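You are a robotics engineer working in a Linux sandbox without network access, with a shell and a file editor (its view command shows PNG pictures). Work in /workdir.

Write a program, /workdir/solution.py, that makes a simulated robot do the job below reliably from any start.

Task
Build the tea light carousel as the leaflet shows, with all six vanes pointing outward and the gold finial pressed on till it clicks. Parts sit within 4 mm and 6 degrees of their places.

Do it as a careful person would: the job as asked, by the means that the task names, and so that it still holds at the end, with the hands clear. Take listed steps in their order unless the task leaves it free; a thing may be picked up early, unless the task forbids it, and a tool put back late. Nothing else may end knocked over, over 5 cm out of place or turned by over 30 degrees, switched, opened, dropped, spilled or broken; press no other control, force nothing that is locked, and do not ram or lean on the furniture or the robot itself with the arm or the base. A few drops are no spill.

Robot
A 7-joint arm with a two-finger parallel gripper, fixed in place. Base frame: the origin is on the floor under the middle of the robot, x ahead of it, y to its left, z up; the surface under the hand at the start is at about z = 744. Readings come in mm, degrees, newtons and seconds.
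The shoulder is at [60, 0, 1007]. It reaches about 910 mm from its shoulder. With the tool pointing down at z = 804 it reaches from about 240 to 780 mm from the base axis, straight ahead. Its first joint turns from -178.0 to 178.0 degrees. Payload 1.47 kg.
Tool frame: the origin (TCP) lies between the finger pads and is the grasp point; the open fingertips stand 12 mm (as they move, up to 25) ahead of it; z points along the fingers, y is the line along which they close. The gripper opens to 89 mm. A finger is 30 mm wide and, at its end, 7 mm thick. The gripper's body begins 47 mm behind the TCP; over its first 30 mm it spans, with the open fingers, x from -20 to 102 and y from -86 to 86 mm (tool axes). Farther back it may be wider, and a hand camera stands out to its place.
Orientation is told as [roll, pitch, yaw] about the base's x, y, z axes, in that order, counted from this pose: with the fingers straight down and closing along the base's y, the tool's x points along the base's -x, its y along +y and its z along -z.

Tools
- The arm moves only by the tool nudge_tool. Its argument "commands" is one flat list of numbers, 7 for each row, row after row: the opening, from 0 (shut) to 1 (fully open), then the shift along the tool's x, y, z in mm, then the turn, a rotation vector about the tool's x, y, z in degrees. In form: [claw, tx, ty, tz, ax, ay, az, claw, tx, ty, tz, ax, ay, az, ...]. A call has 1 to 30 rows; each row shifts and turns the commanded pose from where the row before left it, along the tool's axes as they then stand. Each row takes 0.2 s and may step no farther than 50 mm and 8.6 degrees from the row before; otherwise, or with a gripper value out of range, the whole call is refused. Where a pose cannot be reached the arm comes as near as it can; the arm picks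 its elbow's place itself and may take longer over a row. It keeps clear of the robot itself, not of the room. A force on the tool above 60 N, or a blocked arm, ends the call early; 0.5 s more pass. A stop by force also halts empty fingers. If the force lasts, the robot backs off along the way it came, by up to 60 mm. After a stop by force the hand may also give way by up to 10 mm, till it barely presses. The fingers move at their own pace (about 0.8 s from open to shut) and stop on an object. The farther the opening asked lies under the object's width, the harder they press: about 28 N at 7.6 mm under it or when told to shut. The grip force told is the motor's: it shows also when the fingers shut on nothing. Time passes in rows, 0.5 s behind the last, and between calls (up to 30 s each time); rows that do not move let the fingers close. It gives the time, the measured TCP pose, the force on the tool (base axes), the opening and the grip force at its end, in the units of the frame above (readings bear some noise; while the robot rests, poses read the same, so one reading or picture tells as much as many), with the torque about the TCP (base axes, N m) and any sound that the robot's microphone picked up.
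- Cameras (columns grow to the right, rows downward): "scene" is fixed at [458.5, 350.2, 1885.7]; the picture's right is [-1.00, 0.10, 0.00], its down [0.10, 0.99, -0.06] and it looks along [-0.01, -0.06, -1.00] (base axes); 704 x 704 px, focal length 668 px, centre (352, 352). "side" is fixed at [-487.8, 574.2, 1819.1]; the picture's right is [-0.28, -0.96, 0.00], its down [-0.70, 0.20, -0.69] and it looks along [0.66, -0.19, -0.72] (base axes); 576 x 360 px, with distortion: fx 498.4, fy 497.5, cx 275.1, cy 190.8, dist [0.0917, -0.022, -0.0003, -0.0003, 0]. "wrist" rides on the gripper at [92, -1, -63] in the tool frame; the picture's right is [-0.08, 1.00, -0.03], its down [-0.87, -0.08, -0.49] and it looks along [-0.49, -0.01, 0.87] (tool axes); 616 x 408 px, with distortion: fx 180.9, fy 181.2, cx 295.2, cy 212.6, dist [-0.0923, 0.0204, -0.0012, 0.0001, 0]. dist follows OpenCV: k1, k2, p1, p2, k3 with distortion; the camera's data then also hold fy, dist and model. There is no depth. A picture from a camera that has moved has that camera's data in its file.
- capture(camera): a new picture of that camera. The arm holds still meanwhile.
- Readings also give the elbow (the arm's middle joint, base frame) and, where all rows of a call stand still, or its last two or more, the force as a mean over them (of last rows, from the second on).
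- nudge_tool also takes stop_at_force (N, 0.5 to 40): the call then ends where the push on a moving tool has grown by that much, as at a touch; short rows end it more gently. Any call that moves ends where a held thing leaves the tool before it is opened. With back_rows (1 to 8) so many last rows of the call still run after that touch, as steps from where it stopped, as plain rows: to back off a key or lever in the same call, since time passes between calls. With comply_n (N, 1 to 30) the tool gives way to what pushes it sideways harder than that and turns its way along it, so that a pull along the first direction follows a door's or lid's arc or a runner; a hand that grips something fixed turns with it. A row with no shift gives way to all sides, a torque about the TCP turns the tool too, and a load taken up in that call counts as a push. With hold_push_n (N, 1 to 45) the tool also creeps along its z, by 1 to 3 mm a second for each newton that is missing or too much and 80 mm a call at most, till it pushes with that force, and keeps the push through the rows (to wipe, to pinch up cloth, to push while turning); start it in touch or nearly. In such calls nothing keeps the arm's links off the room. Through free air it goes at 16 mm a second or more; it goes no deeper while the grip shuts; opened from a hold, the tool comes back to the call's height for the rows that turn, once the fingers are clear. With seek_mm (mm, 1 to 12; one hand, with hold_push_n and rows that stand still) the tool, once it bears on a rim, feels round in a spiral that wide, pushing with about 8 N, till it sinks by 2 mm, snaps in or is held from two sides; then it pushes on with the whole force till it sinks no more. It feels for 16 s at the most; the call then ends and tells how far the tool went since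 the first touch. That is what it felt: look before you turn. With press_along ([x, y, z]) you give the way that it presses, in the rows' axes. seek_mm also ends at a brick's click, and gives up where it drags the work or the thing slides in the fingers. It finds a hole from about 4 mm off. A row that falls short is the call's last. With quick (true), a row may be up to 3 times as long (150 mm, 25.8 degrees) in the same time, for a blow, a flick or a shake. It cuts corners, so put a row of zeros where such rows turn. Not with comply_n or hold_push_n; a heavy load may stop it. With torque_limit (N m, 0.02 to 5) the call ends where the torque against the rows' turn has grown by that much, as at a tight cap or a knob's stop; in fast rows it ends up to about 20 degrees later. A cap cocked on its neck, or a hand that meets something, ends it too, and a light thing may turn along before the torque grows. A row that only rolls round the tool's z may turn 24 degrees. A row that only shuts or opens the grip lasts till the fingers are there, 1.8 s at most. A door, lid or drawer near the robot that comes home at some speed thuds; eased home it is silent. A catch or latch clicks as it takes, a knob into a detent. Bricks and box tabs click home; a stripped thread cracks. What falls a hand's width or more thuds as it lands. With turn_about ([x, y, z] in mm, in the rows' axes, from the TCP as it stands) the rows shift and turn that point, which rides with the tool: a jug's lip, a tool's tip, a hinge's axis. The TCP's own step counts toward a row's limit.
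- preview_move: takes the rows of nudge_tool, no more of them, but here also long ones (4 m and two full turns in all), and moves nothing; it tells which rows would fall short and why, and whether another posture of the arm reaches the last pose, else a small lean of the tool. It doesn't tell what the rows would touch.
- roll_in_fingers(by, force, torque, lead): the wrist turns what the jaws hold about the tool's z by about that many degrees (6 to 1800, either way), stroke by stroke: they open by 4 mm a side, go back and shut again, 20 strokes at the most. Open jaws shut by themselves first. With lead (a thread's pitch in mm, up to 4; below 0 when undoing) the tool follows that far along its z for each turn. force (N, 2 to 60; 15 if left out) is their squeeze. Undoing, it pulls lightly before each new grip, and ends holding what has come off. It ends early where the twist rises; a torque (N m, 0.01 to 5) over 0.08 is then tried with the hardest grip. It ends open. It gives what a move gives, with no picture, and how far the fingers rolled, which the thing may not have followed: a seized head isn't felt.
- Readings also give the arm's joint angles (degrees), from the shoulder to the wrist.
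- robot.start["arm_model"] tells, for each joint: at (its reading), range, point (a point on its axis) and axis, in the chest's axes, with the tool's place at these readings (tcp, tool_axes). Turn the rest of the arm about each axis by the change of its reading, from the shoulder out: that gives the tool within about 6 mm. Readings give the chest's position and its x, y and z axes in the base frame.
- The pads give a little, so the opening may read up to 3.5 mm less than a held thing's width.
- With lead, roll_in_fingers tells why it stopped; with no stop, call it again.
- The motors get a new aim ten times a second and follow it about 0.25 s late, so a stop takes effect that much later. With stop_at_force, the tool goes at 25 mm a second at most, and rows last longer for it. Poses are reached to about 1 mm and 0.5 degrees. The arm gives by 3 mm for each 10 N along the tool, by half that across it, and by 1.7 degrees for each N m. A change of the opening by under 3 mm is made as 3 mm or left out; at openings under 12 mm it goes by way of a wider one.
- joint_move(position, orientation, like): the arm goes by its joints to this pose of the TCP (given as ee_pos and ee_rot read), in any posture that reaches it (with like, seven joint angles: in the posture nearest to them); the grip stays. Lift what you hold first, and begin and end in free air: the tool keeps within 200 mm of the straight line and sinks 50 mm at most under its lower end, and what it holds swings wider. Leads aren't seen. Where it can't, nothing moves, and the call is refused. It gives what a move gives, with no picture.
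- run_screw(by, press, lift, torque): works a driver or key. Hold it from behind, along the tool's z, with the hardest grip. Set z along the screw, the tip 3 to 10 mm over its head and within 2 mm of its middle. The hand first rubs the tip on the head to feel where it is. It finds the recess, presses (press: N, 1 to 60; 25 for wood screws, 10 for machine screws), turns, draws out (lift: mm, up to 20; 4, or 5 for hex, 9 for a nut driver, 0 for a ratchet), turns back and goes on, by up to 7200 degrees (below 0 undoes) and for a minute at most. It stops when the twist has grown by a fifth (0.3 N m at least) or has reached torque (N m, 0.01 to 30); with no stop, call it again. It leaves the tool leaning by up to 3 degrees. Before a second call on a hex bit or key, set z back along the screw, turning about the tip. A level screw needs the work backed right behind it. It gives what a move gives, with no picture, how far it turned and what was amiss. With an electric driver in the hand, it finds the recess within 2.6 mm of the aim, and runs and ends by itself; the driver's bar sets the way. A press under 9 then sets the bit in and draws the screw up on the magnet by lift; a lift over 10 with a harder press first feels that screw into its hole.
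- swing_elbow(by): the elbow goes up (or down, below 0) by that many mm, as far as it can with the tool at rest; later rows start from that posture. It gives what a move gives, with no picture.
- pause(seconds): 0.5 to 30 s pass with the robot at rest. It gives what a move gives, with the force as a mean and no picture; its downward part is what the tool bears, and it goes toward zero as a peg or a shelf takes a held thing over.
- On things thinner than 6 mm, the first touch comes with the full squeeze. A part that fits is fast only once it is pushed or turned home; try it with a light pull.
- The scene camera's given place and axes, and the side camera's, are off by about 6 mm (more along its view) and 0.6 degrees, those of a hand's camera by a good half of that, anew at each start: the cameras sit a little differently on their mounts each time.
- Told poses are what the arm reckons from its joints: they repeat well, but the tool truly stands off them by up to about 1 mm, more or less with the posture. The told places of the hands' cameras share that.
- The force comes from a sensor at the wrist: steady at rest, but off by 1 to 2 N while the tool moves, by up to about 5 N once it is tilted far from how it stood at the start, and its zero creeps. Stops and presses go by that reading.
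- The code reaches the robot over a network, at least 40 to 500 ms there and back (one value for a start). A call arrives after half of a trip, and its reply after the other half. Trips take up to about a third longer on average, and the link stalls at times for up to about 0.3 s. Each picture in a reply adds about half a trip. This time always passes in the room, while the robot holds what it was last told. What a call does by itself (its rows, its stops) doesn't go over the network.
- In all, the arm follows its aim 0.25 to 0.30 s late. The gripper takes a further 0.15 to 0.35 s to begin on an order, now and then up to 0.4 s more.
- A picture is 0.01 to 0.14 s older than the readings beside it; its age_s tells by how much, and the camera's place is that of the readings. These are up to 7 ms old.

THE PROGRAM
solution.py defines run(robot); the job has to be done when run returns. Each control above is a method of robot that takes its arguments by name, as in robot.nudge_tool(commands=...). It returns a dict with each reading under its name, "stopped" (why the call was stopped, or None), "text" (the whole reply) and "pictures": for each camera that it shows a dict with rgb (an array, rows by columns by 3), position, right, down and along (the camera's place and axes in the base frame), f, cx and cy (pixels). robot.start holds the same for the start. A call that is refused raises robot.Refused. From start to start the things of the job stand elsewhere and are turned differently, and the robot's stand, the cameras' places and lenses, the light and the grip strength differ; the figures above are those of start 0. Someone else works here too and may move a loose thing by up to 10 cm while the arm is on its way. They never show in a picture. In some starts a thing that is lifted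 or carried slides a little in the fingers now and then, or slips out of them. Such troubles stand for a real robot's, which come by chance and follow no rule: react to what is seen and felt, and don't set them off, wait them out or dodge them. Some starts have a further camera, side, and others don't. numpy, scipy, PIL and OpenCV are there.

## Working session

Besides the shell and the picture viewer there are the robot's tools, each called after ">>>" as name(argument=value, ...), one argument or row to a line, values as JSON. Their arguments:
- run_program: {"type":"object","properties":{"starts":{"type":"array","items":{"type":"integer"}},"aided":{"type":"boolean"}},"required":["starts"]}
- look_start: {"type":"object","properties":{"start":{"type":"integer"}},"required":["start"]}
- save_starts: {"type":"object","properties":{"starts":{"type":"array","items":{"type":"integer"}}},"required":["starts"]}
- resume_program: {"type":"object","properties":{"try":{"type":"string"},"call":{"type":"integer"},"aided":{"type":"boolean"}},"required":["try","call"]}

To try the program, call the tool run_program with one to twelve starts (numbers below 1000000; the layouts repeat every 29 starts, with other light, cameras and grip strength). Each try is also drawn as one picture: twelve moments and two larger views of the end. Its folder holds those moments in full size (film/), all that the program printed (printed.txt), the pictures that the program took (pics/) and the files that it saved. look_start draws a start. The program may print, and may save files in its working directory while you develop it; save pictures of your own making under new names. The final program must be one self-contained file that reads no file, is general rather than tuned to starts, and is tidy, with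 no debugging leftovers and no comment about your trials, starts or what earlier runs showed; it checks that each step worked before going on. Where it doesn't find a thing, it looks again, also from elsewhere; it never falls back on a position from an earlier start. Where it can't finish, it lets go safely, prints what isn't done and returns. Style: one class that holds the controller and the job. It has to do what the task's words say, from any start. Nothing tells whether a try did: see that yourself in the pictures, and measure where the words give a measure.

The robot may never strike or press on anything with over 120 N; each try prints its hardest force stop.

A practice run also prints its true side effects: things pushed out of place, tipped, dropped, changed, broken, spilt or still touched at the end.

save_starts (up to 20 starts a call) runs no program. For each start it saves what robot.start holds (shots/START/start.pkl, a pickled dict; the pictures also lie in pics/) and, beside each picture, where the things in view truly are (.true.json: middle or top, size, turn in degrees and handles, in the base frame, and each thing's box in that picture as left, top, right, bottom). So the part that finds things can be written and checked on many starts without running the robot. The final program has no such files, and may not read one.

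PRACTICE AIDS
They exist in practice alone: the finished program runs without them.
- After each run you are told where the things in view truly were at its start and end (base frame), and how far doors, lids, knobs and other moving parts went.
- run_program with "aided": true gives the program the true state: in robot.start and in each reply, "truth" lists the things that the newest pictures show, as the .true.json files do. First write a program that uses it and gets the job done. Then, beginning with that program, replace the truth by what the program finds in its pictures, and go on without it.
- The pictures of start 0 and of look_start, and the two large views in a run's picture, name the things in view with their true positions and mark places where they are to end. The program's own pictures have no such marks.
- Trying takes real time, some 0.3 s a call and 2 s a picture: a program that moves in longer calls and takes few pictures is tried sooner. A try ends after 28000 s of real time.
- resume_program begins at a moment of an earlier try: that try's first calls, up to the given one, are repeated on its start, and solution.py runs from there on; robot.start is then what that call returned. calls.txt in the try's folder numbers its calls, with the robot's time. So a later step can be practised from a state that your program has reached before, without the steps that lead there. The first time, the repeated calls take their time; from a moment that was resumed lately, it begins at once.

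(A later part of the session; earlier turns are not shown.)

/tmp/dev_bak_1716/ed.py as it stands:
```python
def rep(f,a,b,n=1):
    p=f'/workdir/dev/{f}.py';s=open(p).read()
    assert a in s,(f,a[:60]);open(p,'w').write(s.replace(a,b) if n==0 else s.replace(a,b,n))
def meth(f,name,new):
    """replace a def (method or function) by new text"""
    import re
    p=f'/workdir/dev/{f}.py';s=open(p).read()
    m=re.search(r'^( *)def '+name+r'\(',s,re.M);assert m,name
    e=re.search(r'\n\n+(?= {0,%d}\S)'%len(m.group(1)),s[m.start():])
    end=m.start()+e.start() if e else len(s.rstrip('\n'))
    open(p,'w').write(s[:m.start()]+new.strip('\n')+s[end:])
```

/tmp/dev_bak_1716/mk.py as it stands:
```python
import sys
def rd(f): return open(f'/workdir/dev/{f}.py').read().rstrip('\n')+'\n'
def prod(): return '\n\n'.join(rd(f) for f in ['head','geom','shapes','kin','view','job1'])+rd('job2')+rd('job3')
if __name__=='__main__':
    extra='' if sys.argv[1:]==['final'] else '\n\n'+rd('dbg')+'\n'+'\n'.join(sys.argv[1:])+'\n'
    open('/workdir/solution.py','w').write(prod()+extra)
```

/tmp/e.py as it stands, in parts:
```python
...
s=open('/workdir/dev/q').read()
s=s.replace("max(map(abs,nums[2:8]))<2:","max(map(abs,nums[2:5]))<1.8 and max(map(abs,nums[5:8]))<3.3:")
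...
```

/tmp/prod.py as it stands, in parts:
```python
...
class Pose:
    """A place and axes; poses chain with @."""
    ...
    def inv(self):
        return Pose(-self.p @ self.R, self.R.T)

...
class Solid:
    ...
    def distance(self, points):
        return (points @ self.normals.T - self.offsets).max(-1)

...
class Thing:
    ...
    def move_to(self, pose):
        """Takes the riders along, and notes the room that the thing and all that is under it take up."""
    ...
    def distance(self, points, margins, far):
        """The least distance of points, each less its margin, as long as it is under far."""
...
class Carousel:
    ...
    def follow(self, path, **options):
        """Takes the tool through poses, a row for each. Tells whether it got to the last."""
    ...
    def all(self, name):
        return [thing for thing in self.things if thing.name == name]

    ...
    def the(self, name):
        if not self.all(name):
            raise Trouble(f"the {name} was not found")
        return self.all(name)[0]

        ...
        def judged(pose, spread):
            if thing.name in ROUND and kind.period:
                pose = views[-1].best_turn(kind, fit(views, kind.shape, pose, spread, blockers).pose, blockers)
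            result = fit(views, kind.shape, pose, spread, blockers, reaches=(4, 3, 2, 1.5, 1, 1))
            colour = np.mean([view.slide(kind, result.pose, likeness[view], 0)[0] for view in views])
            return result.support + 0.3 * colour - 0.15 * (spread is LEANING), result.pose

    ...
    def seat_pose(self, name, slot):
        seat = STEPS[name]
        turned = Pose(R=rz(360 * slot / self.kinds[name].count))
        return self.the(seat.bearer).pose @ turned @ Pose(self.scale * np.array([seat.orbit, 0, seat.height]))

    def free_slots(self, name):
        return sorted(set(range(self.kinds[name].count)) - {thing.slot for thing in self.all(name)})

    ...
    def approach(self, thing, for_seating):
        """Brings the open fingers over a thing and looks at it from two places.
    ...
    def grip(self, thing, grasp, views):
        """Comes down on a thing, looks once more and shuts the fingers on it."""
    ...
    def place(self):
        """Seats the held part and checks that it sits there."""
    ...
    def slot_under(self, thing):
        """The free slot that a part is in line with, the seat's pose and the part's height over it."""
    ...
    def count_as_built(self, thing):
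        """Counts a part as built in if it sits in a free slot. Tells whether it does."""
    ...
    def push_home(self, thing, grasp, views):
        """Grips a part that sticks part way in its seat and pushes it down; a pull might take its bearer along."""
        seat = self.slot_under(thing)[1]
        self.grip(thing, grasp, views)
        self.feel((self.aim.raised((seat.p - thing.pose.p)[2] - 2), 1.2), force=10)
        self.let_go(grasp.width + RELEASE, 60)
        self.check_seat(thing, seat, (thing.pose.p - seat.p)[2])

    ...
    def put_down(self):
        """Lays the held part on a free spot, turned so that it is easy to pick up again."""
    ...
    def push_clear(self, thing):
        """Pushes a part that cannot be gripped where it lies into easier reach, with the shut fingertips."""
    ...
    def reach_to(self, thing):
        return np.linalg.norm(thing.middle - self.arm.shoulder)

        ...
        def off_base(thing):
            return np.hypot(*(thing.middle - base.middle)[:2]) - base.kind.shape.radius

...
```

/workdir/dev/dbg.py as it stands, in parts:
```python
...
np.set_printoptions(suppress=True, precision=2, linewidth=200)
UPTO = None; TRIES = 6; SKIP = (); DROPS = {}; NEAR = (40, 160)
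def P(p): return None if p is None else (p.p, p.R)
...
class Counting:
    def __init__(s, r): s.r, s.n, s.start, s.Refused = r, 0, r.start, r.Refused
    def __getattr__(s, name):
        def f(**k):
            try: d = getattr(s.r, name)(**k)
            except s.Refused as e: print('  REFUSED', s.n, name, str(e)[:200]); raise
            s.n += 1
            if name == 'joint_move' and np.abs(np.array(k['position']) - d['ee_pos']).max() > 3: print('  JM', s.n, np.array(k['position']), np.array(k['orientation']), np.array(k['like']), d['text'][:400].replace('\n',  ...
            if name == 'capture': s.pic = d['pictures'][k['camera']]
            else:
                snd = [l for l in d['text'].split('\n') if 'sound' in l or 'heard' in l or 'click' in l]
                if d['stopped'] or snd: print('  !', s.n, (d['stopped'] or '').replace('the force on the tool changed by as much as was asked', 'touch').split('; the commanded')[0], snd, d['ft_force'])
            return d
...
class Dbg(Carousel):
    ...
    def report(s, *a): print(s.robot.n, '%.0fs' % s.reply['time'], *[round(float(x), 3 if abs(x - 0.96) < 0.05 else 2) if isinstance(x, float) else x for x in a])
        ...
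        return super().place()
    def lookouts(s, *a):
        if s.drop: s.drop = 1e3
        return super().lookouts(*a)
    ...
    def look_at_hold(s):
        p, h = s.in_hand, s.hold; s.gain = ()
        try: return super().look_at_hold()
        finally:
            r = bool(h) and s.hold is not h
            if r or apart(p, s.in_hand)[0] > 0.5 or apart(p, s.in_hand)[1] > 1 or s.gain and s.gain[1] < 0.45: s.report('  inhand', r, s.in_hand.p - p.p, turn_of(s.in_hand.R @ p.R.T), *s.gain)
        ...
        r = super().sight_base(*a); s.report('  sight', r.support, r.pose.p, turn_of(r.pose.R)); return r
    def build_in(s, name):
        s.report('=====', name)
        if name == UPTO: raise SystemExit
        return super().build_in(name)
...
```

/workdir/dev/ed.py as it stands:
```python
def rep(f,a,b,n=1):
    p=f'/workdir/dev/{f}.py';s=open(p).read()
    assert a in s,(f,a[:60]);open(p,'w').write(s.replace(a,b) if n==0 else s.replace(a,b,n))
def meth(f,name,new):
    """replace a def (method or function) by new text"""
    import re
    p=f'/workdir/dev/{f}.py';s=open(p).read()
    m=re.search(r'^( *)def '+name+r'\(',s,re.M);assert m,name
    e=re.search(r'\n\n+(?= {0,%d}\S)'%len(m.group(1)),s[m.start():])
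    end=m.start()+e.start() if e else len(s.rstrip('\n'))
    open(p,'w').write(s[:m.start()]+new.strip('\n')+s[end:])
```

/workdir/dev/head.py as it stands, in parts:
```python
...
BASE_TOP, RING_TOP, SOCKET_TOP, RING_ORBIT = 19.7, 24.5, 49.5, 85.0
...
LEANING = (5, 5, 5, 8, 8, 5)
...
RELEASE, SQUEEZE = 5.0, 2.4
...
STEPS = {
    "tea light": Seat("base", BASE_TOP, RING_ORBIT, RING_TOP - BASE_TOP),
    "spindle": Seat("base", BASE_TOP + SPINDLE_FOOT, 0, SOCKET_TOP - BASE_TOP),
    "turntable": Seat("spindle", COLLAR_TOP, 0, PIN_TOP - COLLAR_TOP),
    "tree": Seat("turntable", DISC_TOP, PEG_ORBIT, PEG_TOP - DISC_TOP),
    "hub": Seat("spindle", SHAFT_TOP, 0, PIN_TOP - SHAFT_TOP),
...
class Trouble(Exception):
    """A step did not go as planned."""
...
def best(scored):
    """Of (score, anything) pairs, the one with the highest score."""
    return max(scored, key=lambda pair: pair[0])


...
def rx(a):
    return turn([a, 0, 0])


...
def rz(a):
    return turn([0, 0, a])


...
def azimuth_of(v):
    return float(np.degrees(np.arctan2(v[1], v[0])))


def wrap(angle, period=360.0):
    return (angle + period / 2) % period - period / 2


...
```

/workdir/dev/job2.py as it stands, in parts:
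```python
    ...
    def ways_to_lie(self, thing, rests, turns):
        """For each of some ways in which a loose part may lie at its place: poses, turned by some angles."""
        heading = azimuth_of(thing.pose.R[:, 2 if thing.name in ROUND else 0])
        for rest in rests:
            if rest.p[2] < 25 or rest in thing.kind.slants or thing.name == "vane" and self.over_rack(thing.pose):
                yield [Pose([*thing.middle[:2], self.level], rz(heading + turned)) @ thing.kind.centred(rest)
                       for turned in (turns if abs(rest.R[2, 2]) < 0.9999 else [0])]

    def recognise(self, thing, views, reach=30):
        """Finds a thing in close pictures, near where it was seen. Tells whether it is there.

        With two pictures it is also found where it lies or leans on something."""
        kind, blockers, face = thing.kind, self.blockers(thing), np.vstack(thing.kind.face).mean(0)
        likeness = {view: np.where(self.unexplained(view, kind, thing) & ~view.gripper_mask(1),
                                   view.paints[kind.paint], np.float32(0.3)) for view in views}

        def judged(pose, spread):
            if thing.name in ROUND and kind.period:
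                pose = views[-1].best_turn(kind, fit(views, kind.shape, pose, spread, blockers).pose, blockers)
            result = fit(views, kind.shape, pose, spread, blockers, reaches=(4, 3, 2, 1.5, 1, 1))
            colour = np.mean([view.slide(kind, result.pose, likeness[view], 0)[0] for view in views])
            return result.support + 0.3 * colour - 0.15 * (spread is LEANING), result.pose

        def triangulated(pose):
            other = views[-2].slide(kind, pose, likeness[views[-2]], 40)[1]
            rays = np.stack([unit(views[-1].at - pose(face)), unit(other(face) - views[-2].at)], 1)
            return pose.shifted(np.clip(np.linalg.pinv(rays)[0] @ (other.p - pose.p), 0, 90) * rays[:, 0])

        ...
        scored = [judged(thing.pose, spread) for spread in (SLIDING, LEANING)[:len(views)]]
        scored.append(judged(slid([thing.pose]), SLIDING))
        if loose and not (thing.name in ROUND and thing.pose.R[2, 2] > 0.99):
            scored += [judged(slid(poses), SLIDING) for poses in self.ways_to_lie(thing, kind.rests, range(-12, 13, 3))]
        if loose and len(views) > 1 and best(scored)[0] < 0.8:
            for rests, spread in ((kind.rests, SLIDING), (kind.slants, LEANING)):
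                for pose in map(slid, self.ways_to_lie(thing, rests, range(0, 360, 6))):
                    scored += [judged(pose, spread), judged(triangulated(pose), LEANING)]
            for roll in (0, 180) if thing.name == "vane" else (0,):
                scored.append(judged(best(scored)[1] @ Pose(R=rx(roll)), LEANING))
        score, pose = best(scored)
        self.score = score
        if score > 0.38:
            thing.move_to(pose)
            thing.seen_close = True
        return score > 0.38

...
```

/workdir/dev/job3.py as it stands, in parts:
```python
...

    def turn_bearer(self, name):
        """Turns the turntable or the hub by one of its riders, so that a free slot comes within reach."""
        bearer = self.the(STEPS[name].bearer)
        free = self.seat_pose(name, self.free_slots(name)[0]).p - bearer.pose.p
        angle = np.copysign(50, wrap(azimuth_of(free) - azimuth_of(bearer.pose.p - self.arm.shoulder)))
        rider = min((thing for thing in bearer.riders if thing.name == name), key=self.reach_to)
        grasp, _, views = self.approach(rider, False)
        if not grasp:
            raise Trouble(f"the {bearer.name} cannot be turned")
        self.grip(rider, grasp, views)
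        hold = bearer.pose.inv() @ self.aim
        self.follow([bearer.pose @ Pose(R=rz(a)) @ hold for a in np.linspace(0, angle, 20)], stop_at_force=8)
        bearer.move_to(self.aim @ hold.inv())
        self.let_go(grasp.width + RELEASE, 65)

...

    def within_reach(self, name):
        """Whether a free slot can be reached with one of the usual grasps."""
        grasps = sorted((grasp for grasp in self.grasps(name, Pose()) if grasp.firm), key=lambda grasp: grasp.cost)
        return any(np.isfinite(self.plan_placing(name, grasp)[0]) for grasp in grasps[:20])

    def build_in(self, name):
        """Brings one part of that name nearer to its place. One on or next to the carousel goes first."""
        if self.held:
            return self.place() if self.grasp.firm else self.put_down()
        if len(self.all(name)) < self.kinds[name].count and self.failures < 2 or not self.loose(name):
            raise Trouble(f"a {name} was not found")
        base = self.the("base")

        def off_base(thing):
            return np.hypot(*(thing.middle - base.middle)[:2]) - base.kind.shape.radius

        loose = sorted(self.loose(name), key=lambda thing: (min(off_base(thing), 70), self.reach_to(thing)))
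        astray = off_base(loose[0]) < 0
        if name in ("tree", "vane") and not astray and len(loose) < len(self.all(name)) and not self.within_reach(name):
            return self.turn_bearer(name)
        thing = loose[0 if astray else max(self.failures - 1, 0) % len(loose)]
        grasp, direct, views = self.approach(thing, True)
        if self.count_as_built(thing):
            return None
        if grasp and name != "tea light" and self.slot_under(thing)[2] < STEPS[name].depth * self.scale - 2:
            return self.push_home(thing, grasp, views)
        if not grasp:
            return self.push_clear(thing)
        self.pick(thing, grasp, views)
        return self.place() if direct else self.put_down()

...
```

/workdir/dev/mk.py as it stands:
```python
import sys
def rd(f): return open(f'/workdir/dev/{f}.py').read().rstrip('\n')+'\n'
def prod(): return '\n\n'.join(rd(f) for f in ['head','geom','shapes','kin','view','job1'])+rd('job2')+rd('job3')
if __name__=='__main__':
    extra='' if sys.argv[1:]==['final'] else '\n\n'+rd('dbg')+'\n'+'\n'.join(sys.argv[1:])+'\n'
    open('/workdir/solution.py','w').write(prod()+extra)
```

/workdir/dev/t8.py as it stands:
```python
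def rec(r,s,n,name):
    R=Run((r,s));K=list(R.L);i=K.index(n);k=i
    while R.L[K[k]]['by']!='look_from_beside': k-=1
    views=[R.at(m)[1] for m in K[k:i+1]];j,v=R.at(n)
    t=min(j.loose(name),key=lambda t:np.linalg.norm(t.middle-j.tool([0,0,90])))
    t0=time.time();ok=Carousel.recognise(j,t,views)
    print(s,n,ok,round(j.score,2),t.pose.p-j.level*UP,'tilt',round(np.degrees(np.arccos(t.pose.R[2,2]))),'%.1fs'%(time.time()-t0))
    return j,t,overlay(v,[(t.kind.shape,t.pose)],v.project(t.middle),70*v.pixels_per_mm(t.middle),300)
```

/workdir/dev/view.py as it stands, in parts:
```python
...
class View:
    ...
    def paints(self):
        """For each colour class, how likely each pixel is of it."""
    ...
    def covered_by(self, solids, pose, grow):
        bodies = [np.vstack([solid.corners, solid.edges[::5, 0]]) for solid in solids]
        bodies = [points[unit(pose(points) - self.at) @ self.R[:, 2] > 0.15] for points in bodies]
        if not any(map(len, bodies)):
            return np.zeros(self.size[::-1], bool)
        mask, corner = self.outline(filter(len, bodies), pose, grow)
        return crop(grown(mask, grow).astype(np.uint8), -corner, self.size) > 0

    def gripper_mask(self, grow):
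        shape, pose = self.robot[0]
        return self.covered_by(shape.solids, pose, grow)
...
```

```bash
cd /workdir; python3 - <<'E'
exec(open('dev/ed.py').read())
rep('job2','''            return result.support + 0.3 * colour - 0.15 * (spread is LEANING), result.pose
''','''            sunk = np.clip(self.sunk(result.pose(kind.shape.corners)) - 4, 0, 10) if loose else 0
            return result.support + 0.3 * colour - 0.15 * (spread is LEANING) - 0.03 * sunk, result.pose
''')
rep('job2','''            for roll in (0, 180) if thing.name == "vane" else (0,):
                scored.append(judged(best(scored)[1] @ Pose(R=rx(roll)), LEANING))
        score, pose = best(scored)
        self.score = score
        if score > 0.38:
            thing.move_to(pose)
''','''            for roll in (0, 180) if thing.name == "vane" else (0,):
                scored.append(judged(best(scored)[1] @ Pose(R=rx(roll)), LEANING))
        score, pose = best(scored)
        self.score = score
        if score > 0.38:
            thing.move_to(self.by_its_peg(pose, views) if thing.name == "vane" and loose else pose)
''')
rep('job2','''    def recognise(self''','''    def sunk(self, points):
        """How deep points lie in the table or in the base."""
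        base = self.the("base")
        return max(self.level - points[:, 2].min(), -base.kind.shape.solids[0].distance(base.pose.inv()(points)).min())

    def by_its_peg(self, pose, views):
        """A vane's pose, turned over if the pictures show its peg on the other side; the rest looks the same."""
        stem, peg, blade = self.kinds["vane"].shape.solids

        def wood_at_peg(pose):
            masks = [view.covered_by([peg], pose, 0) & ~view.covered_by([stem, blade], pose, 1) for view in views]
            return sum((view.paints["wood"][mask & ~view.gripper_mask(2)] - 0.25).sum() for view, mask in zip(views, masks))

        turned = pose @ Pose(R=rx(180))
        return turned if wood_at_peg(turned) > wood_at_peg(pose) + 12 and self.sunk(turned(peg.corners)) < 6 else pose

    def recognise(self''')
meth('job3','turn_bearer','''
    def turn_needed(self, name, point):
        """The least turn of a part's bearer that brings a free slot round toward a point."""
        axis = self.the(STEPS[name].bearer).pose.p
        return min((wrap(azimuth_of(point - axis) - azimuth_of(self.seat_pose(name, slot).p - axis))
                    for slot in self.free_slots(name)), key=abs)

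    def turn_bearer(self, name, angle):
        """Turns the turntable by a tree or the hub by a vane, by 50 degrees at most."""
        bearer = self.the(STEPS[name].bearer)
        rider = min((thing for thing in bearer.riders if thing.name == name), key=self.reach_to)
        grasp, _, views = self.approach(rider, False)
        if not grasp:
            raise Trouble(f"the {bearer.name} cannot be turned")
        self.grip(rider, grasp, views)
        hold = bearer.pose.inv() @ self.aim
        self.follow([bearer.pose @ Pose(R=rz(a)) @ hold for a in np.linspace(0, np.clip(angle, -50, 50), 20)], stop_at_force=8)
        bearer.move_to(self.aim @ hold.inv())
        self.let_go(grasp.width + RELEASE, 65)
''')
meth('job3','build_in','''
    def build_in(self, name):
        """Brings one part of that name nearer to its place. One on or next to the carousel goes first."""
        if self.held:
            return self.place() if self.grasp.firm else self.put_down()
        if len(self.all(name)) < self.kinds[name].count and self.failures < 2 or not self.loose(name):
            raise Trouble(f"a {name} was not found")
        loose = sorted(self.loose(name), key=lambda thing: (min(self.off_base(thing), 70), self.reach_to(thing)))
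        astray = self.off_base(loose[0]) < 0
        can_turn = name in ("tree", "vane") and len(loose) < len(self.all(name))
        if can_turn and not astray and not self.within_reach(name):
            return self.turn_bearer(name, self.turn_needed(name, self.arm.shoulder))
        thing = loose[0 if astray else max(self.failures - 1, 0) % len(loose)]
        grasp, direct, views = self.approach(thing, True)
        if self.count_as_built(thing):
            return None
        if not grasp:
            under_vanes = can_turn and name == "vane" and self.off_base(thing) < 60
            angle = self.turn_needed(name, thing.pose.p) if under_vanes else 0
            return self.turn_bearer(name, angle) if abs(angle) > 12 else self.push_clear(thing)
        if name != "tea light" and self.slot_under(thing)[2] < STEPS[name].depth * self.scale - 2:
            return self.push_home(thing, grasp, views)
        self.pick(thing, grasp, views)
        return self.place() if direct else self.put_down()
''')
rep('job3','''    def within_reach(self''','''    def off_base(self, thing):
        base = self.the("base")
        return np.hypot(*(thing.middle - base.middle)[:2]) - base.kind.shape.radius

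    def within_reach(self''')
# random drops in motion, for testing
rep('dbg',"NEAR = (40, 160)","NEAR = (40, 160); CHANCE = {}; LATE = 0.2")
rep('dbg','''            try: d = getattr(s.r, name)(**k)
''','''            cut = False
            if name == 'nudge_tool' and s.fuse is not None:
                rows = np.reshape(k['commands'], (-1, 7)); mv = np.cumsum(np.abs(rows[:, 1:]).max(1) > 0.01)
                if mv[-1] > s.fuse:
                    i = int(np.argmax(mv > s.fuse)); rows = np.vstack([rows[:i + 2], rows[[0] * 6] * [1, 0, 0, 0, 0, 0, 0]]); rows[i:i + 4, 0] = min(1, (s.width + 9) / 88.8)
                    rows = rows[:30]; k = dict(commands=rows.ravel().tolist()); s.fuse = None; cut = True
                else: s.fuse -= mv[-1]
            try:
                d = getattr(s.r, name)(**k); s.width = d.get('gripper_width', s.width)
                if cut: d['stopped'] = 'SIMDROP z %.0f' % (d['ee_pos'][2] - 744)
''')
rep('dbg',"r, 0, r.start, r.Refused","r, 0, r.start, r.Refused; s.fuse = None; s.width = 0")
rep('dbg','''    def lookouts(s, *a):''','''    rng = None
    def pick(s, t, *a):
        s.rng = s.rng or np.random.default_rng(int(s.level * 1e4)); s.arm_drop = s.rng.random() < CHANCE.get(t.name, CHANCE.get('', 0)) / (1 + 2 * s.failures)
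        return super().pick(t, *a)
    arm_drop = False
    def let_go(s, *a): s.robot.fuse = None; return super().let_go(*a)
    def insert(s, *a): s.robot.fuse = None; return super().insert(*a)
    def recover(s): s.robot.fuse = None; s.arm_drop = False; return super().recover()
    def turn_bearer(s, *a): s.report('TURN', *a); return super().turn_bearer(*a)
    def lookouts(s, *a):''')
rep('dbg','''        p, h = s.in_hand, s.hold; s.gain = ()
''','''        p, h = s.in_hand, s.hold; s.gain = ()
        if s.arm_drop: s.arm_drop = False; s.robot.fuse = int(s.rng.uniform(30, 55) if s.rng.random() < LATE else s.rng.uniform(3, 30))
''')
E
python3 dev/mk.py "CHANCE={'':0.3,'spindle':0.6,'hub':0.5,'turntable':0.5}"; dev/x "
exec(open('dev/t8.py').read())
ims=[rec(*a,'vane')[2] for a in [(23,14,248),(23,14,251),(23,14,280),(23,14,291),(23,15,258),(23,15,293),(23,9,316),(23,9,327),(23,9,338),(23,9,359)]]
cv2.imwrite('v/a.png',mont(ims,5))"
```

```text
14 248 True 0.84 [382.83 404.39  37.91] tilt 21 1.7s
14 251 True 0.95 [382.81 404.26  37.87] tilt 159 0.7s
14 280 False 0.34 [545.85 197.35 207.43] tilt 4 1.5s
14 291 False 0.3 [565.38 240.03   7.39] tilt 133 1.6s
15 258 True 0.9 [ 503.32 -130.93   36.3 ] tilt 30 1.5s
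15 293 True 0.9 [ 503.2  -130.96   35.81] tilt 29 1.5s
9 316 True 0.56 [597.26 -52.24  15.98] tilt 24 1.2s
9 327 True 0.75 [595.28 -49.37   6.06] tilt 80 1.3s
9 338 True 0.69 [601.3  -50.52  15.55] tilt 27 1.4s
9 359 True 0.73 [601.3  -50.66  14.66] tilt 29 1.4s
```

View /workdir/v/a.png

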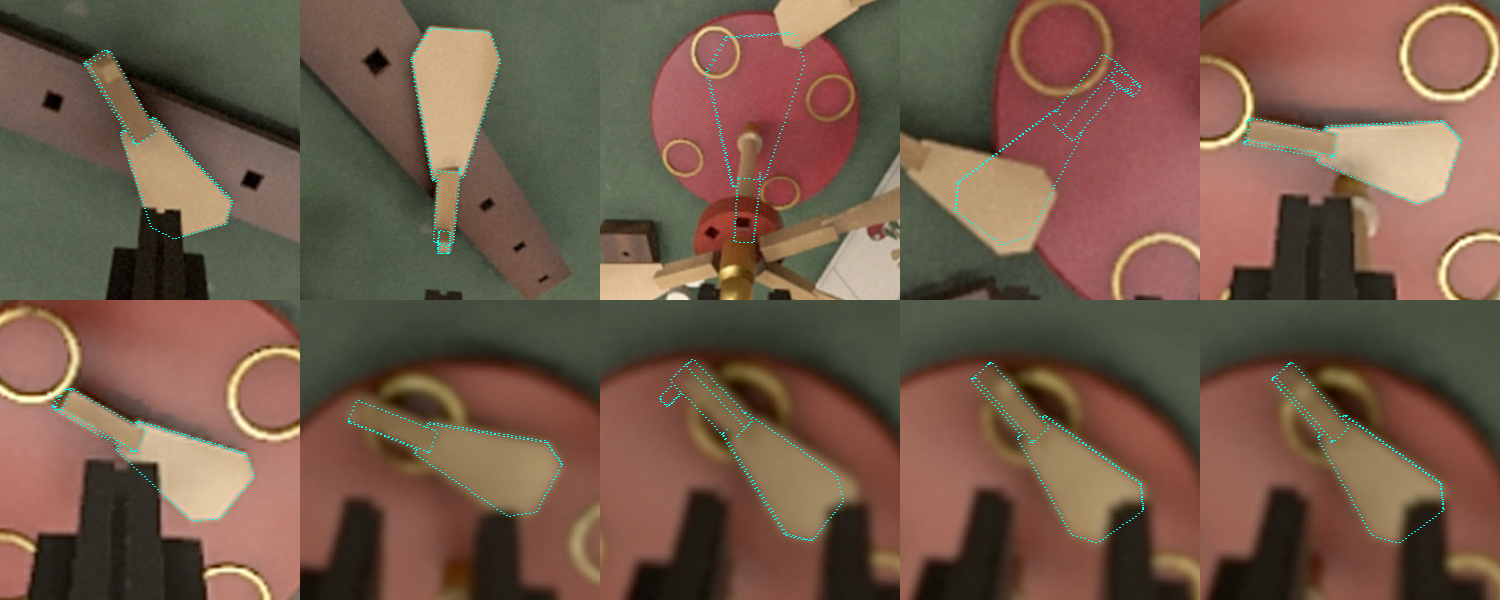

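```bash
cd /workdir; python3 - <<'E'
exec(open('dev/ed.py').read())
rep('job2','''        for rest in rests:
            if rest.p[2] < 25 or''','''        floor = self.level + BASE_TOP * self.scale * (self.off_base(thing) < 0)
        for rest in rests:
            if rest.p[2] < 25 or''')
rep('job2','yield [Pose([*thing.middle[:2], self.level], rz','yield [Pose([*thing.middle[:2], floor], rz')
rep('job2','(other.p - pose.p), 0, 90)','(other.p - pose.p), -25, 90)')
E
python3 dev/mk.py "CHANCE={'':0.3,'spindle':0.6,'hub':0.5,'turntable':0.5}"; dev/x "
exec(open('dev/t8.py').read())
ims=[rec(*a,'vane')[2] for a in [(23,15,258),(23,9,316),(23,9,327),(23,9,338),(23,9,359)]]"
```

```text
15 258 True 1.05 [ 503.18 -131.21   36.42] tilt 31 0.5s
9 316 True 0.8 [605.4  -53.07  33.83] tilt 42 1.5s
9 327 True 0.83 [606.31 -54.13  35.69] tilt 31 0.5s
9 338 True 0.81 [606.27 -53.86  35.69] tilt 31 0.5s
9 359 True 0.8 [605.62 -52.33  33.83] tilt 42 0.5s
```

>>> run_program(
  starts=[29,30,31,32,34,36,37,39],
)

```text
start 29: the program ran to its end; ended at 1921 s after 1106 calls; force stops 0; side effects: none; picture: runs/024_start29/film.png
truly, at the start (base frame, mm): carousel base middle [442.0, 252.0, 768.0], turned -61.0 degrees; tea light middle [382.0, 38.0, 752.0], turned -78.0 degrees; tea light middle [493.0, 11.0, 752.0], turned -113.0 degrees; tea light middle [734.0, -77.0, 752.0], turned -41.0 degrees; tea light middle [640.0, 216.0, 752.0], turned -46.0 degrees; carousel spindle middle [532.0, 98.0, 849.0], turned -13.0 degrees; turntable middle [290.0, 362.0, 758.0], turned -31.0 degrees; fir tree middle [746.0, 195.0, 772.0], turned -70.0 degrees; fir tree middle [799.0, 241.0, 772.0], turned 22.0 degrees; fir tree middle [677.0, 71.0, 772.0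], turned -96.0 degrees; fir tree middle [592.0, -26.0, 772.0], turned -133.0 degrees; vane hub middle [148.0, 638.0, 752.0], turned 43.0 degrees; wooden vane middle [241.0, 439.0, 751.0], turned -142.0 degrees; wooden vane middle [139.0, 468.0, 752.0], turned -126.0 degrees; wooden vane middle [584.0, 311.0, 751.0], turned -67.0 degrees; wooden vane middle [371.0, 523.0, 770.0], turned 52.0 degrees
truly, at the end (base frame, mm): carousel base middle [404.0, 240.0, 768.0], turned -62.0 degrees; tea light middle [483.0, 215.0, 771.0], turned 20.0 degrees; tea light middle [428.0, 318.0, 771.0], turned 25.0 degrees; tea light middle [380.0, 162.0, 771.0], turned -22.0 degrees; tea light middle [325.0, 264.0, 771.0], turned -102.0 degrees; carousel spindle middle [405.0, 240.0, 862.0], turned 68.0 degrees; turntable middle [404.0, 240.0, 816.0], turned -87.0 degrees; fir tree middle [407.0, 206.0, 836.0], turned -99.0 degrees; fir tree middle [371.0, 237.0, 836.0], turned -114.0 degrees; fir tree middle [402.0, 274.0, 836.0], turned 71.0 degrees; fir tree middle [438.0, 242.0, 835.0], turned -85.0 degrees; vane hub middle [407.0, 241.0, 940.0], turned -63.0 degrees; wooden vane middle [342.0, 245.0, 949.0], turned 177.0 degrees; wooden vane middle [472.0, 237.0, 947.0], turned -3.0 degrees; wooden vane middle [378.0, 299.0, 948.0], turned 117.0 degrees; wooden vane middle [443.0, 295.0, 947.0], turned 57.0 degrees

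start 30: the program ran to its end; ended at 582 s after 377 calls; force stops 0; side effects: none; picture: runs/024_start30/film.png
truly, at the start (base frame, mm): carousel base middle [492.0, 111.0, 767.0], turned -98.0 degrees; tea light middle [298.0, -192.0, 750.0], turned -135.0 degrees; tea light middle [429.0, -369.0, 750.0], turned -98.0 degrees; tea light middle [421.0, -276.0, 750.0], turned -154.0 degrees; tea light middle [601.0, -405.0, 750.0], turned -43.0 degrees; carousel spindle middle [449.0, -111.0, 849.0], turned -30.0 degrees; turntable middle [387.0, 374.0, 756.0], turned 145.0 degrees; fir tree middle [703.0, 152.0, 771.0], turned -23.0 degrees; fir tree middle [645.0, 85.0, 771.0], turned -85.0 degrees; fir tree middle [342.0, -288.0, 771.0], turned -164.0 degrees; fir tree middle [505.0, -294.0, 771.0], turned -105.0 degrees; vane hub middle [625.0, 605.0, 750.0], turned 86.0 degrees; wooden vane middle [665.0, 255.0, 749.0], turned 72.0 degrees; wooden vane middle [409.0, 571.0, 749.0], turned 120.0 degrees; wooden vane middle [609.0, 453.0, 749.0], turned 70.0 degrees; wooden vane middle [338.0, 194.0, 749.0], turned -88.0 degrees
truly, at the end (base frame, mm): carousel base middle [492.0, 111.0, 767.0], turned -98.0 degrees; tea light middle [559.0, 160.0, 770.0], turned 33.0 degrees; tea light middle [442.0, 177.0, 770.0], turned 28.0 degrees; tea light middle [542.0, 44.0, 770.0], turned 153.0 degrees; tea light middle [425.0, 61.0, 770.0], turned -111.0 degrees; carousel spindle middle [449.0, -113.0, 849.0], turned -30.0 degrees; turntable middle [387.0, 374.0, 756.0], turned 145.0 degrees; fir tree middle [703.0, 152.0, 771.0], turned -23.0 degrees; fir tree middle [645.0, 85.0, 771.0], turned -85.0 degrees; fir tree middle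 [342.0, -288.0, 771.0], turned -164.0 degrees; fir tree middle [505.0, -294.0, 771.0], turned -105.0 degrees; vane hub middle [625.0, 605.0, 750.0], turned 86.0 degrees; wooden vane middle [665.0, 255.0, 749.0], turned 72.0 degrees; wooden vane middle [409.0, 571.0, 749.0], turned 120.0 degrees; wooden vane middle [609.0, 453.0, 749.0], turned 70.0 degrees; wooden vane middle [338.0, 194.0, 749.0], turned -88.0 degrees

start 31: the program ran to its end; ended at 1890 s after 1043 calls; force stops 0; side effects: none; picture: runs/024_start31/film.png
truly, at the start (base frame, mm): carousel base middle [518.0, -104.0, 768.0], turned 119.0 degrees; tea light middle [581.0, -396.0, 752.0], turned -168.0 degrees; tea light middle [327.0, -212.0, 752.0], turned -51.0 degrees; tea light middle [575.0, -538.0, 752.0], turned 161.0 degrees; tea light middle [318.0, -388.0, 752.0], turned -121.0 degrees; carousel spindle middle [538.0, -311.0, 847.0], turned 167.0 degrees; turntable middle [286.0, -23.0, 758.0], turned 46.0 degrees; fir tree middle [362.0, -349.0, 772.0], turned 120.0 degrees; fir tree middle [312.0, -142.0, 772.0], turned 123.0 degrees; fir tree middle [431.0, -349.0, 772.0], turned -55.0 degrees; fir tree middle [375.0, -573.0, 772.0], turned 130.0 degrees; vane hub middle [328.0, 189.0, 752.0], turned 131.0 degrees; wooden vane middle [365.0, 102.0, 751.0], turned 159.0 degrees; wooden vane middle [322.0, 317.0, 751.0], turned 122.0 degrees; wooden vane middle [440.0, 433.0, 751.0], turned 85.0 degrees; wooden vane middle [601.0, 228.0, 751.0], turned -84.0 degrees
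truly, at the end (base frame, mm): carousel base middle [517.0, -102.0, 768.0], turned 120.0 degrees; tea light middle [440.0, -81.0, 771.0], turned -84.0 degrees; tea light middle [594.0, -123.0, 771.0], turned 20.0 degrees; tea light middle [537.0, -25.0, 771.0], turned -31.0 degrees; tea light middle [497.0, -181.0, 771.0], turned -18.0 degrees; carousel spindle middle [519.0, -103.0, 860.0], turned -170.0 degrees; turntable middle [518.0, -102.0, 814.0], turned -144.0 degrees; fir tree middle [545.0, -84.0, 834.0], turned -96.0 degrees; fir tree middle [538.0, -130.0, 834.0], turned 158.0 degrees; fir tree middle [500.0, -76.0, 835.0], turned 87.0 degrees; fir tree middle [491.0, -122.0, 835.0], turned 155.0 degrees; vane hub middle [520.0, -103.0, 936.0], turned 138.0 degrees; wooden vane middle [581.0, -83.0, 941.0], turned 18.0 degrees; wooden vane middle [507.0, -165.0, 945.0], turned -102.0 degrees; wooden vane middle [533.0, -40.0, 943.0], turned 78.0 degrees; wooden vane middle [375.0, 376.0, 755.0], turned -14.0 degrees

start 32: the program ran to its end; ended at 417 s after 227 calls; force stops 0; side effects: none; picture: runs/024_start32/film.png
truly, at the start (base frame, mm): carousel base middle [273.0, 329.0, 755.0], turned -142.0 degrees; tea light middle [452.0, 183.0, 739.0], turned -180.0 degrees; tea light middle [517.0, 405.0, 739.0], turned -65.0 degrees; tea light middle [627.0, 448.0, 739.0], turned -89.0 degrees; tea light middle [758.0, 126.0, 739.0], turned 117.0 degrees; carousel spindle middle [494.0, 267.0, 837.0], turned 114.0 degrees; turntable middle [100.0, 470.0, 745.0], turned 169.0 degrees; fir tree middle [478.0, 496.0, 759.0], turned 76.0 degrees; fir tree middle [384.0, 161.0, 759.0], turned 8.0 degrees; fir tree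 middle [621.0, 246.0, 759.0], turned -80.0 degrees; fir tree middle [588.0, 324.0, 759.0], turned 24.0 degrees; vane hub middle [0.0, 499.0, 739.0], turned 59.0 degrees; wooden vane middle [125.0, 791.0, 738.0], turned 68.0 degrees; wooden vane middle [-83.0, 736.0, 738.0], turned 79.0 degrees; wooden vane middle [178.0, 674.0, 738.0], turned -108.0 degrees; wooden vane middle [-100.0, 585.0, 738.0], turned -109.0 degrees
truly, at the end (base frame, mm): carousel base middle [273.0, 329.0, 755.0], turned -142.0 degrees; tea light middle [283.0, 411.0, 758.0], turned -111.0 degrees; tea light middle [354.0, 318.0, 758.0], turned -165.0 degrees; tea light middle [263.0, 246.0, 758.0], turned 143.0 degrees; tea light middle [190.0, 339.0, 758.0], turned -86.0 degrees; carousel spindle middle [323.0, 350.0, 757.0], turned 87.0 degrees; turntable middle [100.0, 470.0, 745.0], turned 169.0 degrees; fir tree middle [478.0, 496.0, 759.0], turned 76.0 degrees; fir tree middle [384.0, 161.0, 759.0], turned 8.0 degrees; fir tree middle [621.0, 246.0, 759.0], turned -80.0 degrees; fir tree middle [588.0, 324.0, 759.0], turned 24.0 degrees; vane hub middle [0.0, 499.0, 739.0], turned 59.0 degrees; wooden vane middle [125.0, 791.0, 738.0], turned 68.0 degrees; wooden vane middle [-83.0, 736.0, 738.0], turned 79.0 degrees; wooden vane middle [178.0, 674.0, 738.0], turned -108.0 degrees; wooden vane middle [-100.0, 585.0, 738.0], turned -109.0 degrees

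start 34: the program ran to its end; ended at 474 s after 285 calls; force stops 2, the hardest at 60 N; side effects: none; picture: runs/024_start34/film.png
truly, at the start (base frame, mm): carousel base middle [479.0, 1.0, 762.0], turned -70.0 degrees; tea light middle [541.0, -387.0, 745.0], turned 139.0 degrees; tea light middle [395.0, -184.0, 745.0], turned -102.0 degrees; tea light middle [409.0, -313.0, 745.0], turned -158.0 degrees; tea light middle [311.0, 407.0, 745.0], turned -44.0 degrees; carousel spindle middle [611.0, -230.0, 844.0], turned 111.0 degrees; turntable middle [353.0, 203.0, 751.0], turned -81.0 degrees; fir tree middle [439.0, -194.0, 766.0], turned -98.0 degrees; fir tree middle [300.0, -166.0, 766.0], turned -160.0 degrees; fir tree middle [349.0, -375.0, 766.0], turned 113.0 degrees; fir tree middle [636.0, -46.0, 766.0], turned 126.0 degrees; vane hub middle [631.0, -452.0, 745.0], turned 167.0 degrees; wooden vane middle [478.0, 536.0, 744.0], turned 152.0 degrees; wooden vane middle [500.0, 373.0, 764.0], turned 8.0 degrees; wooden vane middle [508.0, 321.0, 764.0], turned 8.0 degrees; wooden vane middle [256.0, 268.0, 744.0], turned -97.0 degrees
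truly, at the end (base frame, mm): carousel base middle [479.0, 0.0, 762.0], turned -70.0 degrees; tea light middle [403.0, 35.0, 765.0], turned -95.0 degrees; tea light middle [514.0, 77.0, 765.0], turned -173.0 degrees; tea light middle [555.0, -35.0, 765.0], turned -97.0 degrees; tea light middle [444.0, -75.0, 765.0], turned -95.0 degrees; carousel spindle middle [514.0, 208.0, 747.0], turned 5.0 degrees; turntable middle [353.0, 203.0, 751.0], turned -81.0 degrees; fir tree middle [439.0, -194.0, 766.0], turned -98.0 degrees; fir tree middle [300.0, -166.0, 766.0], turned -160.0 degrees; fir tree middle [349.0, -375.0, 766.0], turned 113.0 degrees; fir tree middle [636.0, -46.0, 766.0], turned 126.0 degrees; vane hub middle [631.0, -452.0, 745.0], turned 167.0 degrees; wooden vane middle [478.0, 536.0, 744.0], turned 152.0 degrees; wooden vane middle [500.0, 373.0, 764.0], turned 8.0 degrees; wooden vane middle [508.0, 321.0, 764.0], turned 8.0 degrees; wooden vane middle [256.0, 268.0, 744.0], turned -97.0 degrees

start 36: the program ran to its end; ended at 671 s after 351 calls; force stops 0; side effects: none; picture: runs/024_start36/film.png
truly, at the start (base frame, mm): carousel base middle [542.0, 69.0, 771.0], turned 92.0 degrees; tea light middle [406.0, -201.0, 754.0], turned -150.0 degrees; tea light middle [542.0, -242.0, 754.0], turned 73.0 degrees; tea light middle [319.0, 14.0, 754.0], turned -148.0 degrees; tea light middle [718.0, -220.0, 754.0], turned -162.0 degrees; carousel spindle middle [542.0, -160.0, 852.0], turned -158.0 degrees; turntable middle [321.0, 236.0, 760.0], turned 4.0 degrees; fir tree middle [602.0, -262.0, 775.0], turned -21.0 degrees; fir tree middle [345.0, -85.0, 775.0], turned -28.0 degrees; fir tree middle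 [711.0, -314.0, 775.0], turned 170.0 degrees; fir tree middle [456.0, -380.0, 775.0], turned 176.0 degrees; vane hub middle [685.0, -128.0, 754.0], turned 80.0 degrees; wooden vane middle [280.0, 496.0, 753.0], turned -105.0 degrees; wooden vane middle [587.0, 556.0, 753.0], turned -6.0 degrees; wooden vane middle [600.0, 278.0, 753.0], turned -94.0 degrees; wooden vane middle [628.0, 412.0, 753.0], turned 12.0 degrees
truly, at the end (base frame, mm): carousel base middle [542.0, 69.0, 771.0], turned 92.0 degrees; tea light middle [601.0, 12.0, 774.0], turned -122.0 degrees; tea light middle [482.0, 125.0, 774.0], turned 151.0 degrees; tea light middle [599.0, 129.0, 774.0], turned -147.0 degrees; tea light middle [485.0, 8.0, 774.0], turned 111.0 degrees; carousel spindle middle [542.0, 69.0, 866.0], turned -63.0 degrees; turntable middle [321.0, 236.0, 760.0], turned 4.0 degrees; fir tree middle [602.0, -262.0, 775.0], turned -21.0 degrees; fir tree middle [345.0, -85.0, 775.0], turned -28.0 degrees; fir tree middle [711.0, -314.0, 775.0], turned 170.0 degrees; fir tree middle [456.0, -380.0, 775.0], turned 176.0 degrees; vane hub middle [685.0, -128.0, 754.0], turned 80.0 degrees; wooden vane middle [280.0, 496.0, 753.0], turned -105.0 degrees; wooden vane middle [587.0, 556.0, 753.0], turned -6.0 degrees; wooden vane middle [600.0, 278.0, 753.0], turned -94.0 degrees; wooden vane middle [628.0, 412.0, 753.0], turned 12.0 degrees

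start 37: the program ran to its end; ended at 547 s after 326 calls; force stops 0; side effects: none; picture: runs/024_start37/film.png
truly, at the start (base frame, mm): carousel base middle [424.0, 284.0, 756.0], turned -33.0 degrees; tea light middle [671.0, 124.0, 739.0], turned -40.0 degrees; tea light middle [638.0, -99.0, 739.0], turned -155.0 degrees; tea light middle [439.0, 23.0, 739.0], turned 180.0 degrees; tea light middle [519.0, 125.0, 739.0], turned -12.0 degrees; carousel spindle middle [587.0, 186.0, 838.0], turned -78.0 degrees; turntable middle [206.0, 383.0, 745.0], turned -137.0 degrees; fir tree middle [684.0, 4.0, 760.0], turned -141.0 degrees; fir tree middle [657.0, 242.0, 760.0], turned 151.0 degrees; fir tree middle [501.0, 70.0, 760.0], turned -110.0 degrees; fir tree middle [645.0, 318.0, 760.0], turned -124.0 degrees; vane hub middle [155.0, 566.0, 739.0], turned 112.0 degrees; wooden vane middle [212.0, 761.0, 738.0], turned -14.0 degrees; wooden vane middle [358.0, 615.0, 738.0], turned -143.0 degrees; wooden vane middle [86.0, 486.0, 738.0], turned -97.0 degrees; wooden vane middle [50.0, 696.0, 738.0], turned -56.0 degrees
truly, at the end (base frame, mm): carousel base middle [424.0, 284.0, 756.0], turned -33.0 degrees; tea light middle [342.0, 268.0, 759.0], turned -41.0 degrees; tea light middle [441.0, 202.0, 759.0], turned 171.0 degrees; tea light middle [507.0, 302.0, 759.0], turned -107.0 degrees; tea light middle [408.0, 367.0, 759.0], turned -44.0 degrees; carousel spindle middle [587.0, 186.0, 838.0], turned -78.0 degrees; turntable middle [206.0, 383.0, 745.0], turned -137.0 degrees; fir tree middle [684.0, 4.0, 760.0], turned -141.0 degrees; fir tree middle [657.0, 242.0, 760.0], turned 151.0 degrees; fir tree middle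 [501.0, 70.0, 760.0], turned -110.0 degrees; fir tree middle [645.0, 318.0, 760.0], turned -124.0 degrees; vane hub middle [155.0, 566.0, 739.0], turned 112.0 degrees; wooden vane middle [212.0, 761.0, 738.0], turned -14.0 degrees; wooden vane middle [358.0, 615.0, 738.0], turned -143.0 degrees; wooden vane middle [86.0, 486.0, 738.0], turned -97.0 degrees; wooden vane middle [50.0, 696.0, 738.0], turned -56.0 degrees

start 39: the program ran to its end; ended at 1635 s after 892 calls; force stops 0; side effects: none; picture: runs/024_start39/film.png
truly, at the start (base frame, mm): carousel base middle [447.0, 351.0, 763.0], turned 141.0 degrees; tea light middle [484.0, 153.0, 747.0], turned -49.0 degrees; tea light middle [572.0, 151.0, 747.0], turned -118.0 degrees; tea light middle [385.0, 185.0, 747.0], turned -5.0 degrees; tea light middle [520.0, 195.0, 747.0], turned -85.0 degrees; carousel spindle middle [615.0, 228.0, 841.0], turned 4.0 degrees; turntable middle [120.0, 383.0, 753.0], turned 42.0 degrees; fir tree middle [446.0, 26.0, 767.0], turned 164.0 degrees; fir tree middle [657.0, 31.0, 767.0], turned 1.0 degrees; fir tree middle [633.0, 132.0, 767.0], turned -174.0 degrees; fir tree middle [531.0, 56.0, 767.0], turned 6.0 degrees; vane hub middle [265.0, 251.0, 747.0], turned 162.0 degrees; wooden vane middle [157.0, 754.0, 746.0], turned -169.0 degrees; wooden vane middle [87.0, 608.0, 746.0], turned -44.0 degrees; wooden vane middle [268.0, 630.0, 765.0], turned 51.0 degrees; wooden vane middle [-52.0, 489.0, 747.0], turned 107.0 degrees
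truly, at the end (base frame, mm): carousel base middle [447.0, 351.0, 763.0], turned 141.0 degrees; tea light middle [456.0, 273.0, 766.0], turned -39.0 degrees; tea light middle [368.0, 344.0, 766.0], turned -35.0 degrees; tea light middle [526.0, 360.0, 766.0], turned -64.0 degrees; tea light middle [439.0, 431.0, 766.0], turned 26.0 degrees; carousel spindle middle [447.0, 351.0, 854.0], turned -19.0 degrees; turntable middle [447.0, 351.0, 808.0], turned -6.0 degrees; fir tree middle [443.0, 318.0, 828.0], turned 103.0 degrees; fir tree middle [479.0, 347.0, 828.0], turned 54.0 degrees; fir tree middle [414.0, 354.0, 828.0], turned -162.0 degrees; fir tree middle [450.0, 383.0, 828.0], turned 134.0 degrees; vane hub middle [446.0, 351.0, 929.0], turned -131.0 degrees; wooden vane middle [405.0, 303.0, 936.0], turned -131.0 degrees; wooden vane middle [508.0, 339.0, 937.0], turned -11.0 degrees; wooden vane middle [426.0, 411.0, 936.0], turned 109.0 degrees; wooden vane middle [488.0, 399.0, 937.0], turned 49.0 degrees
```

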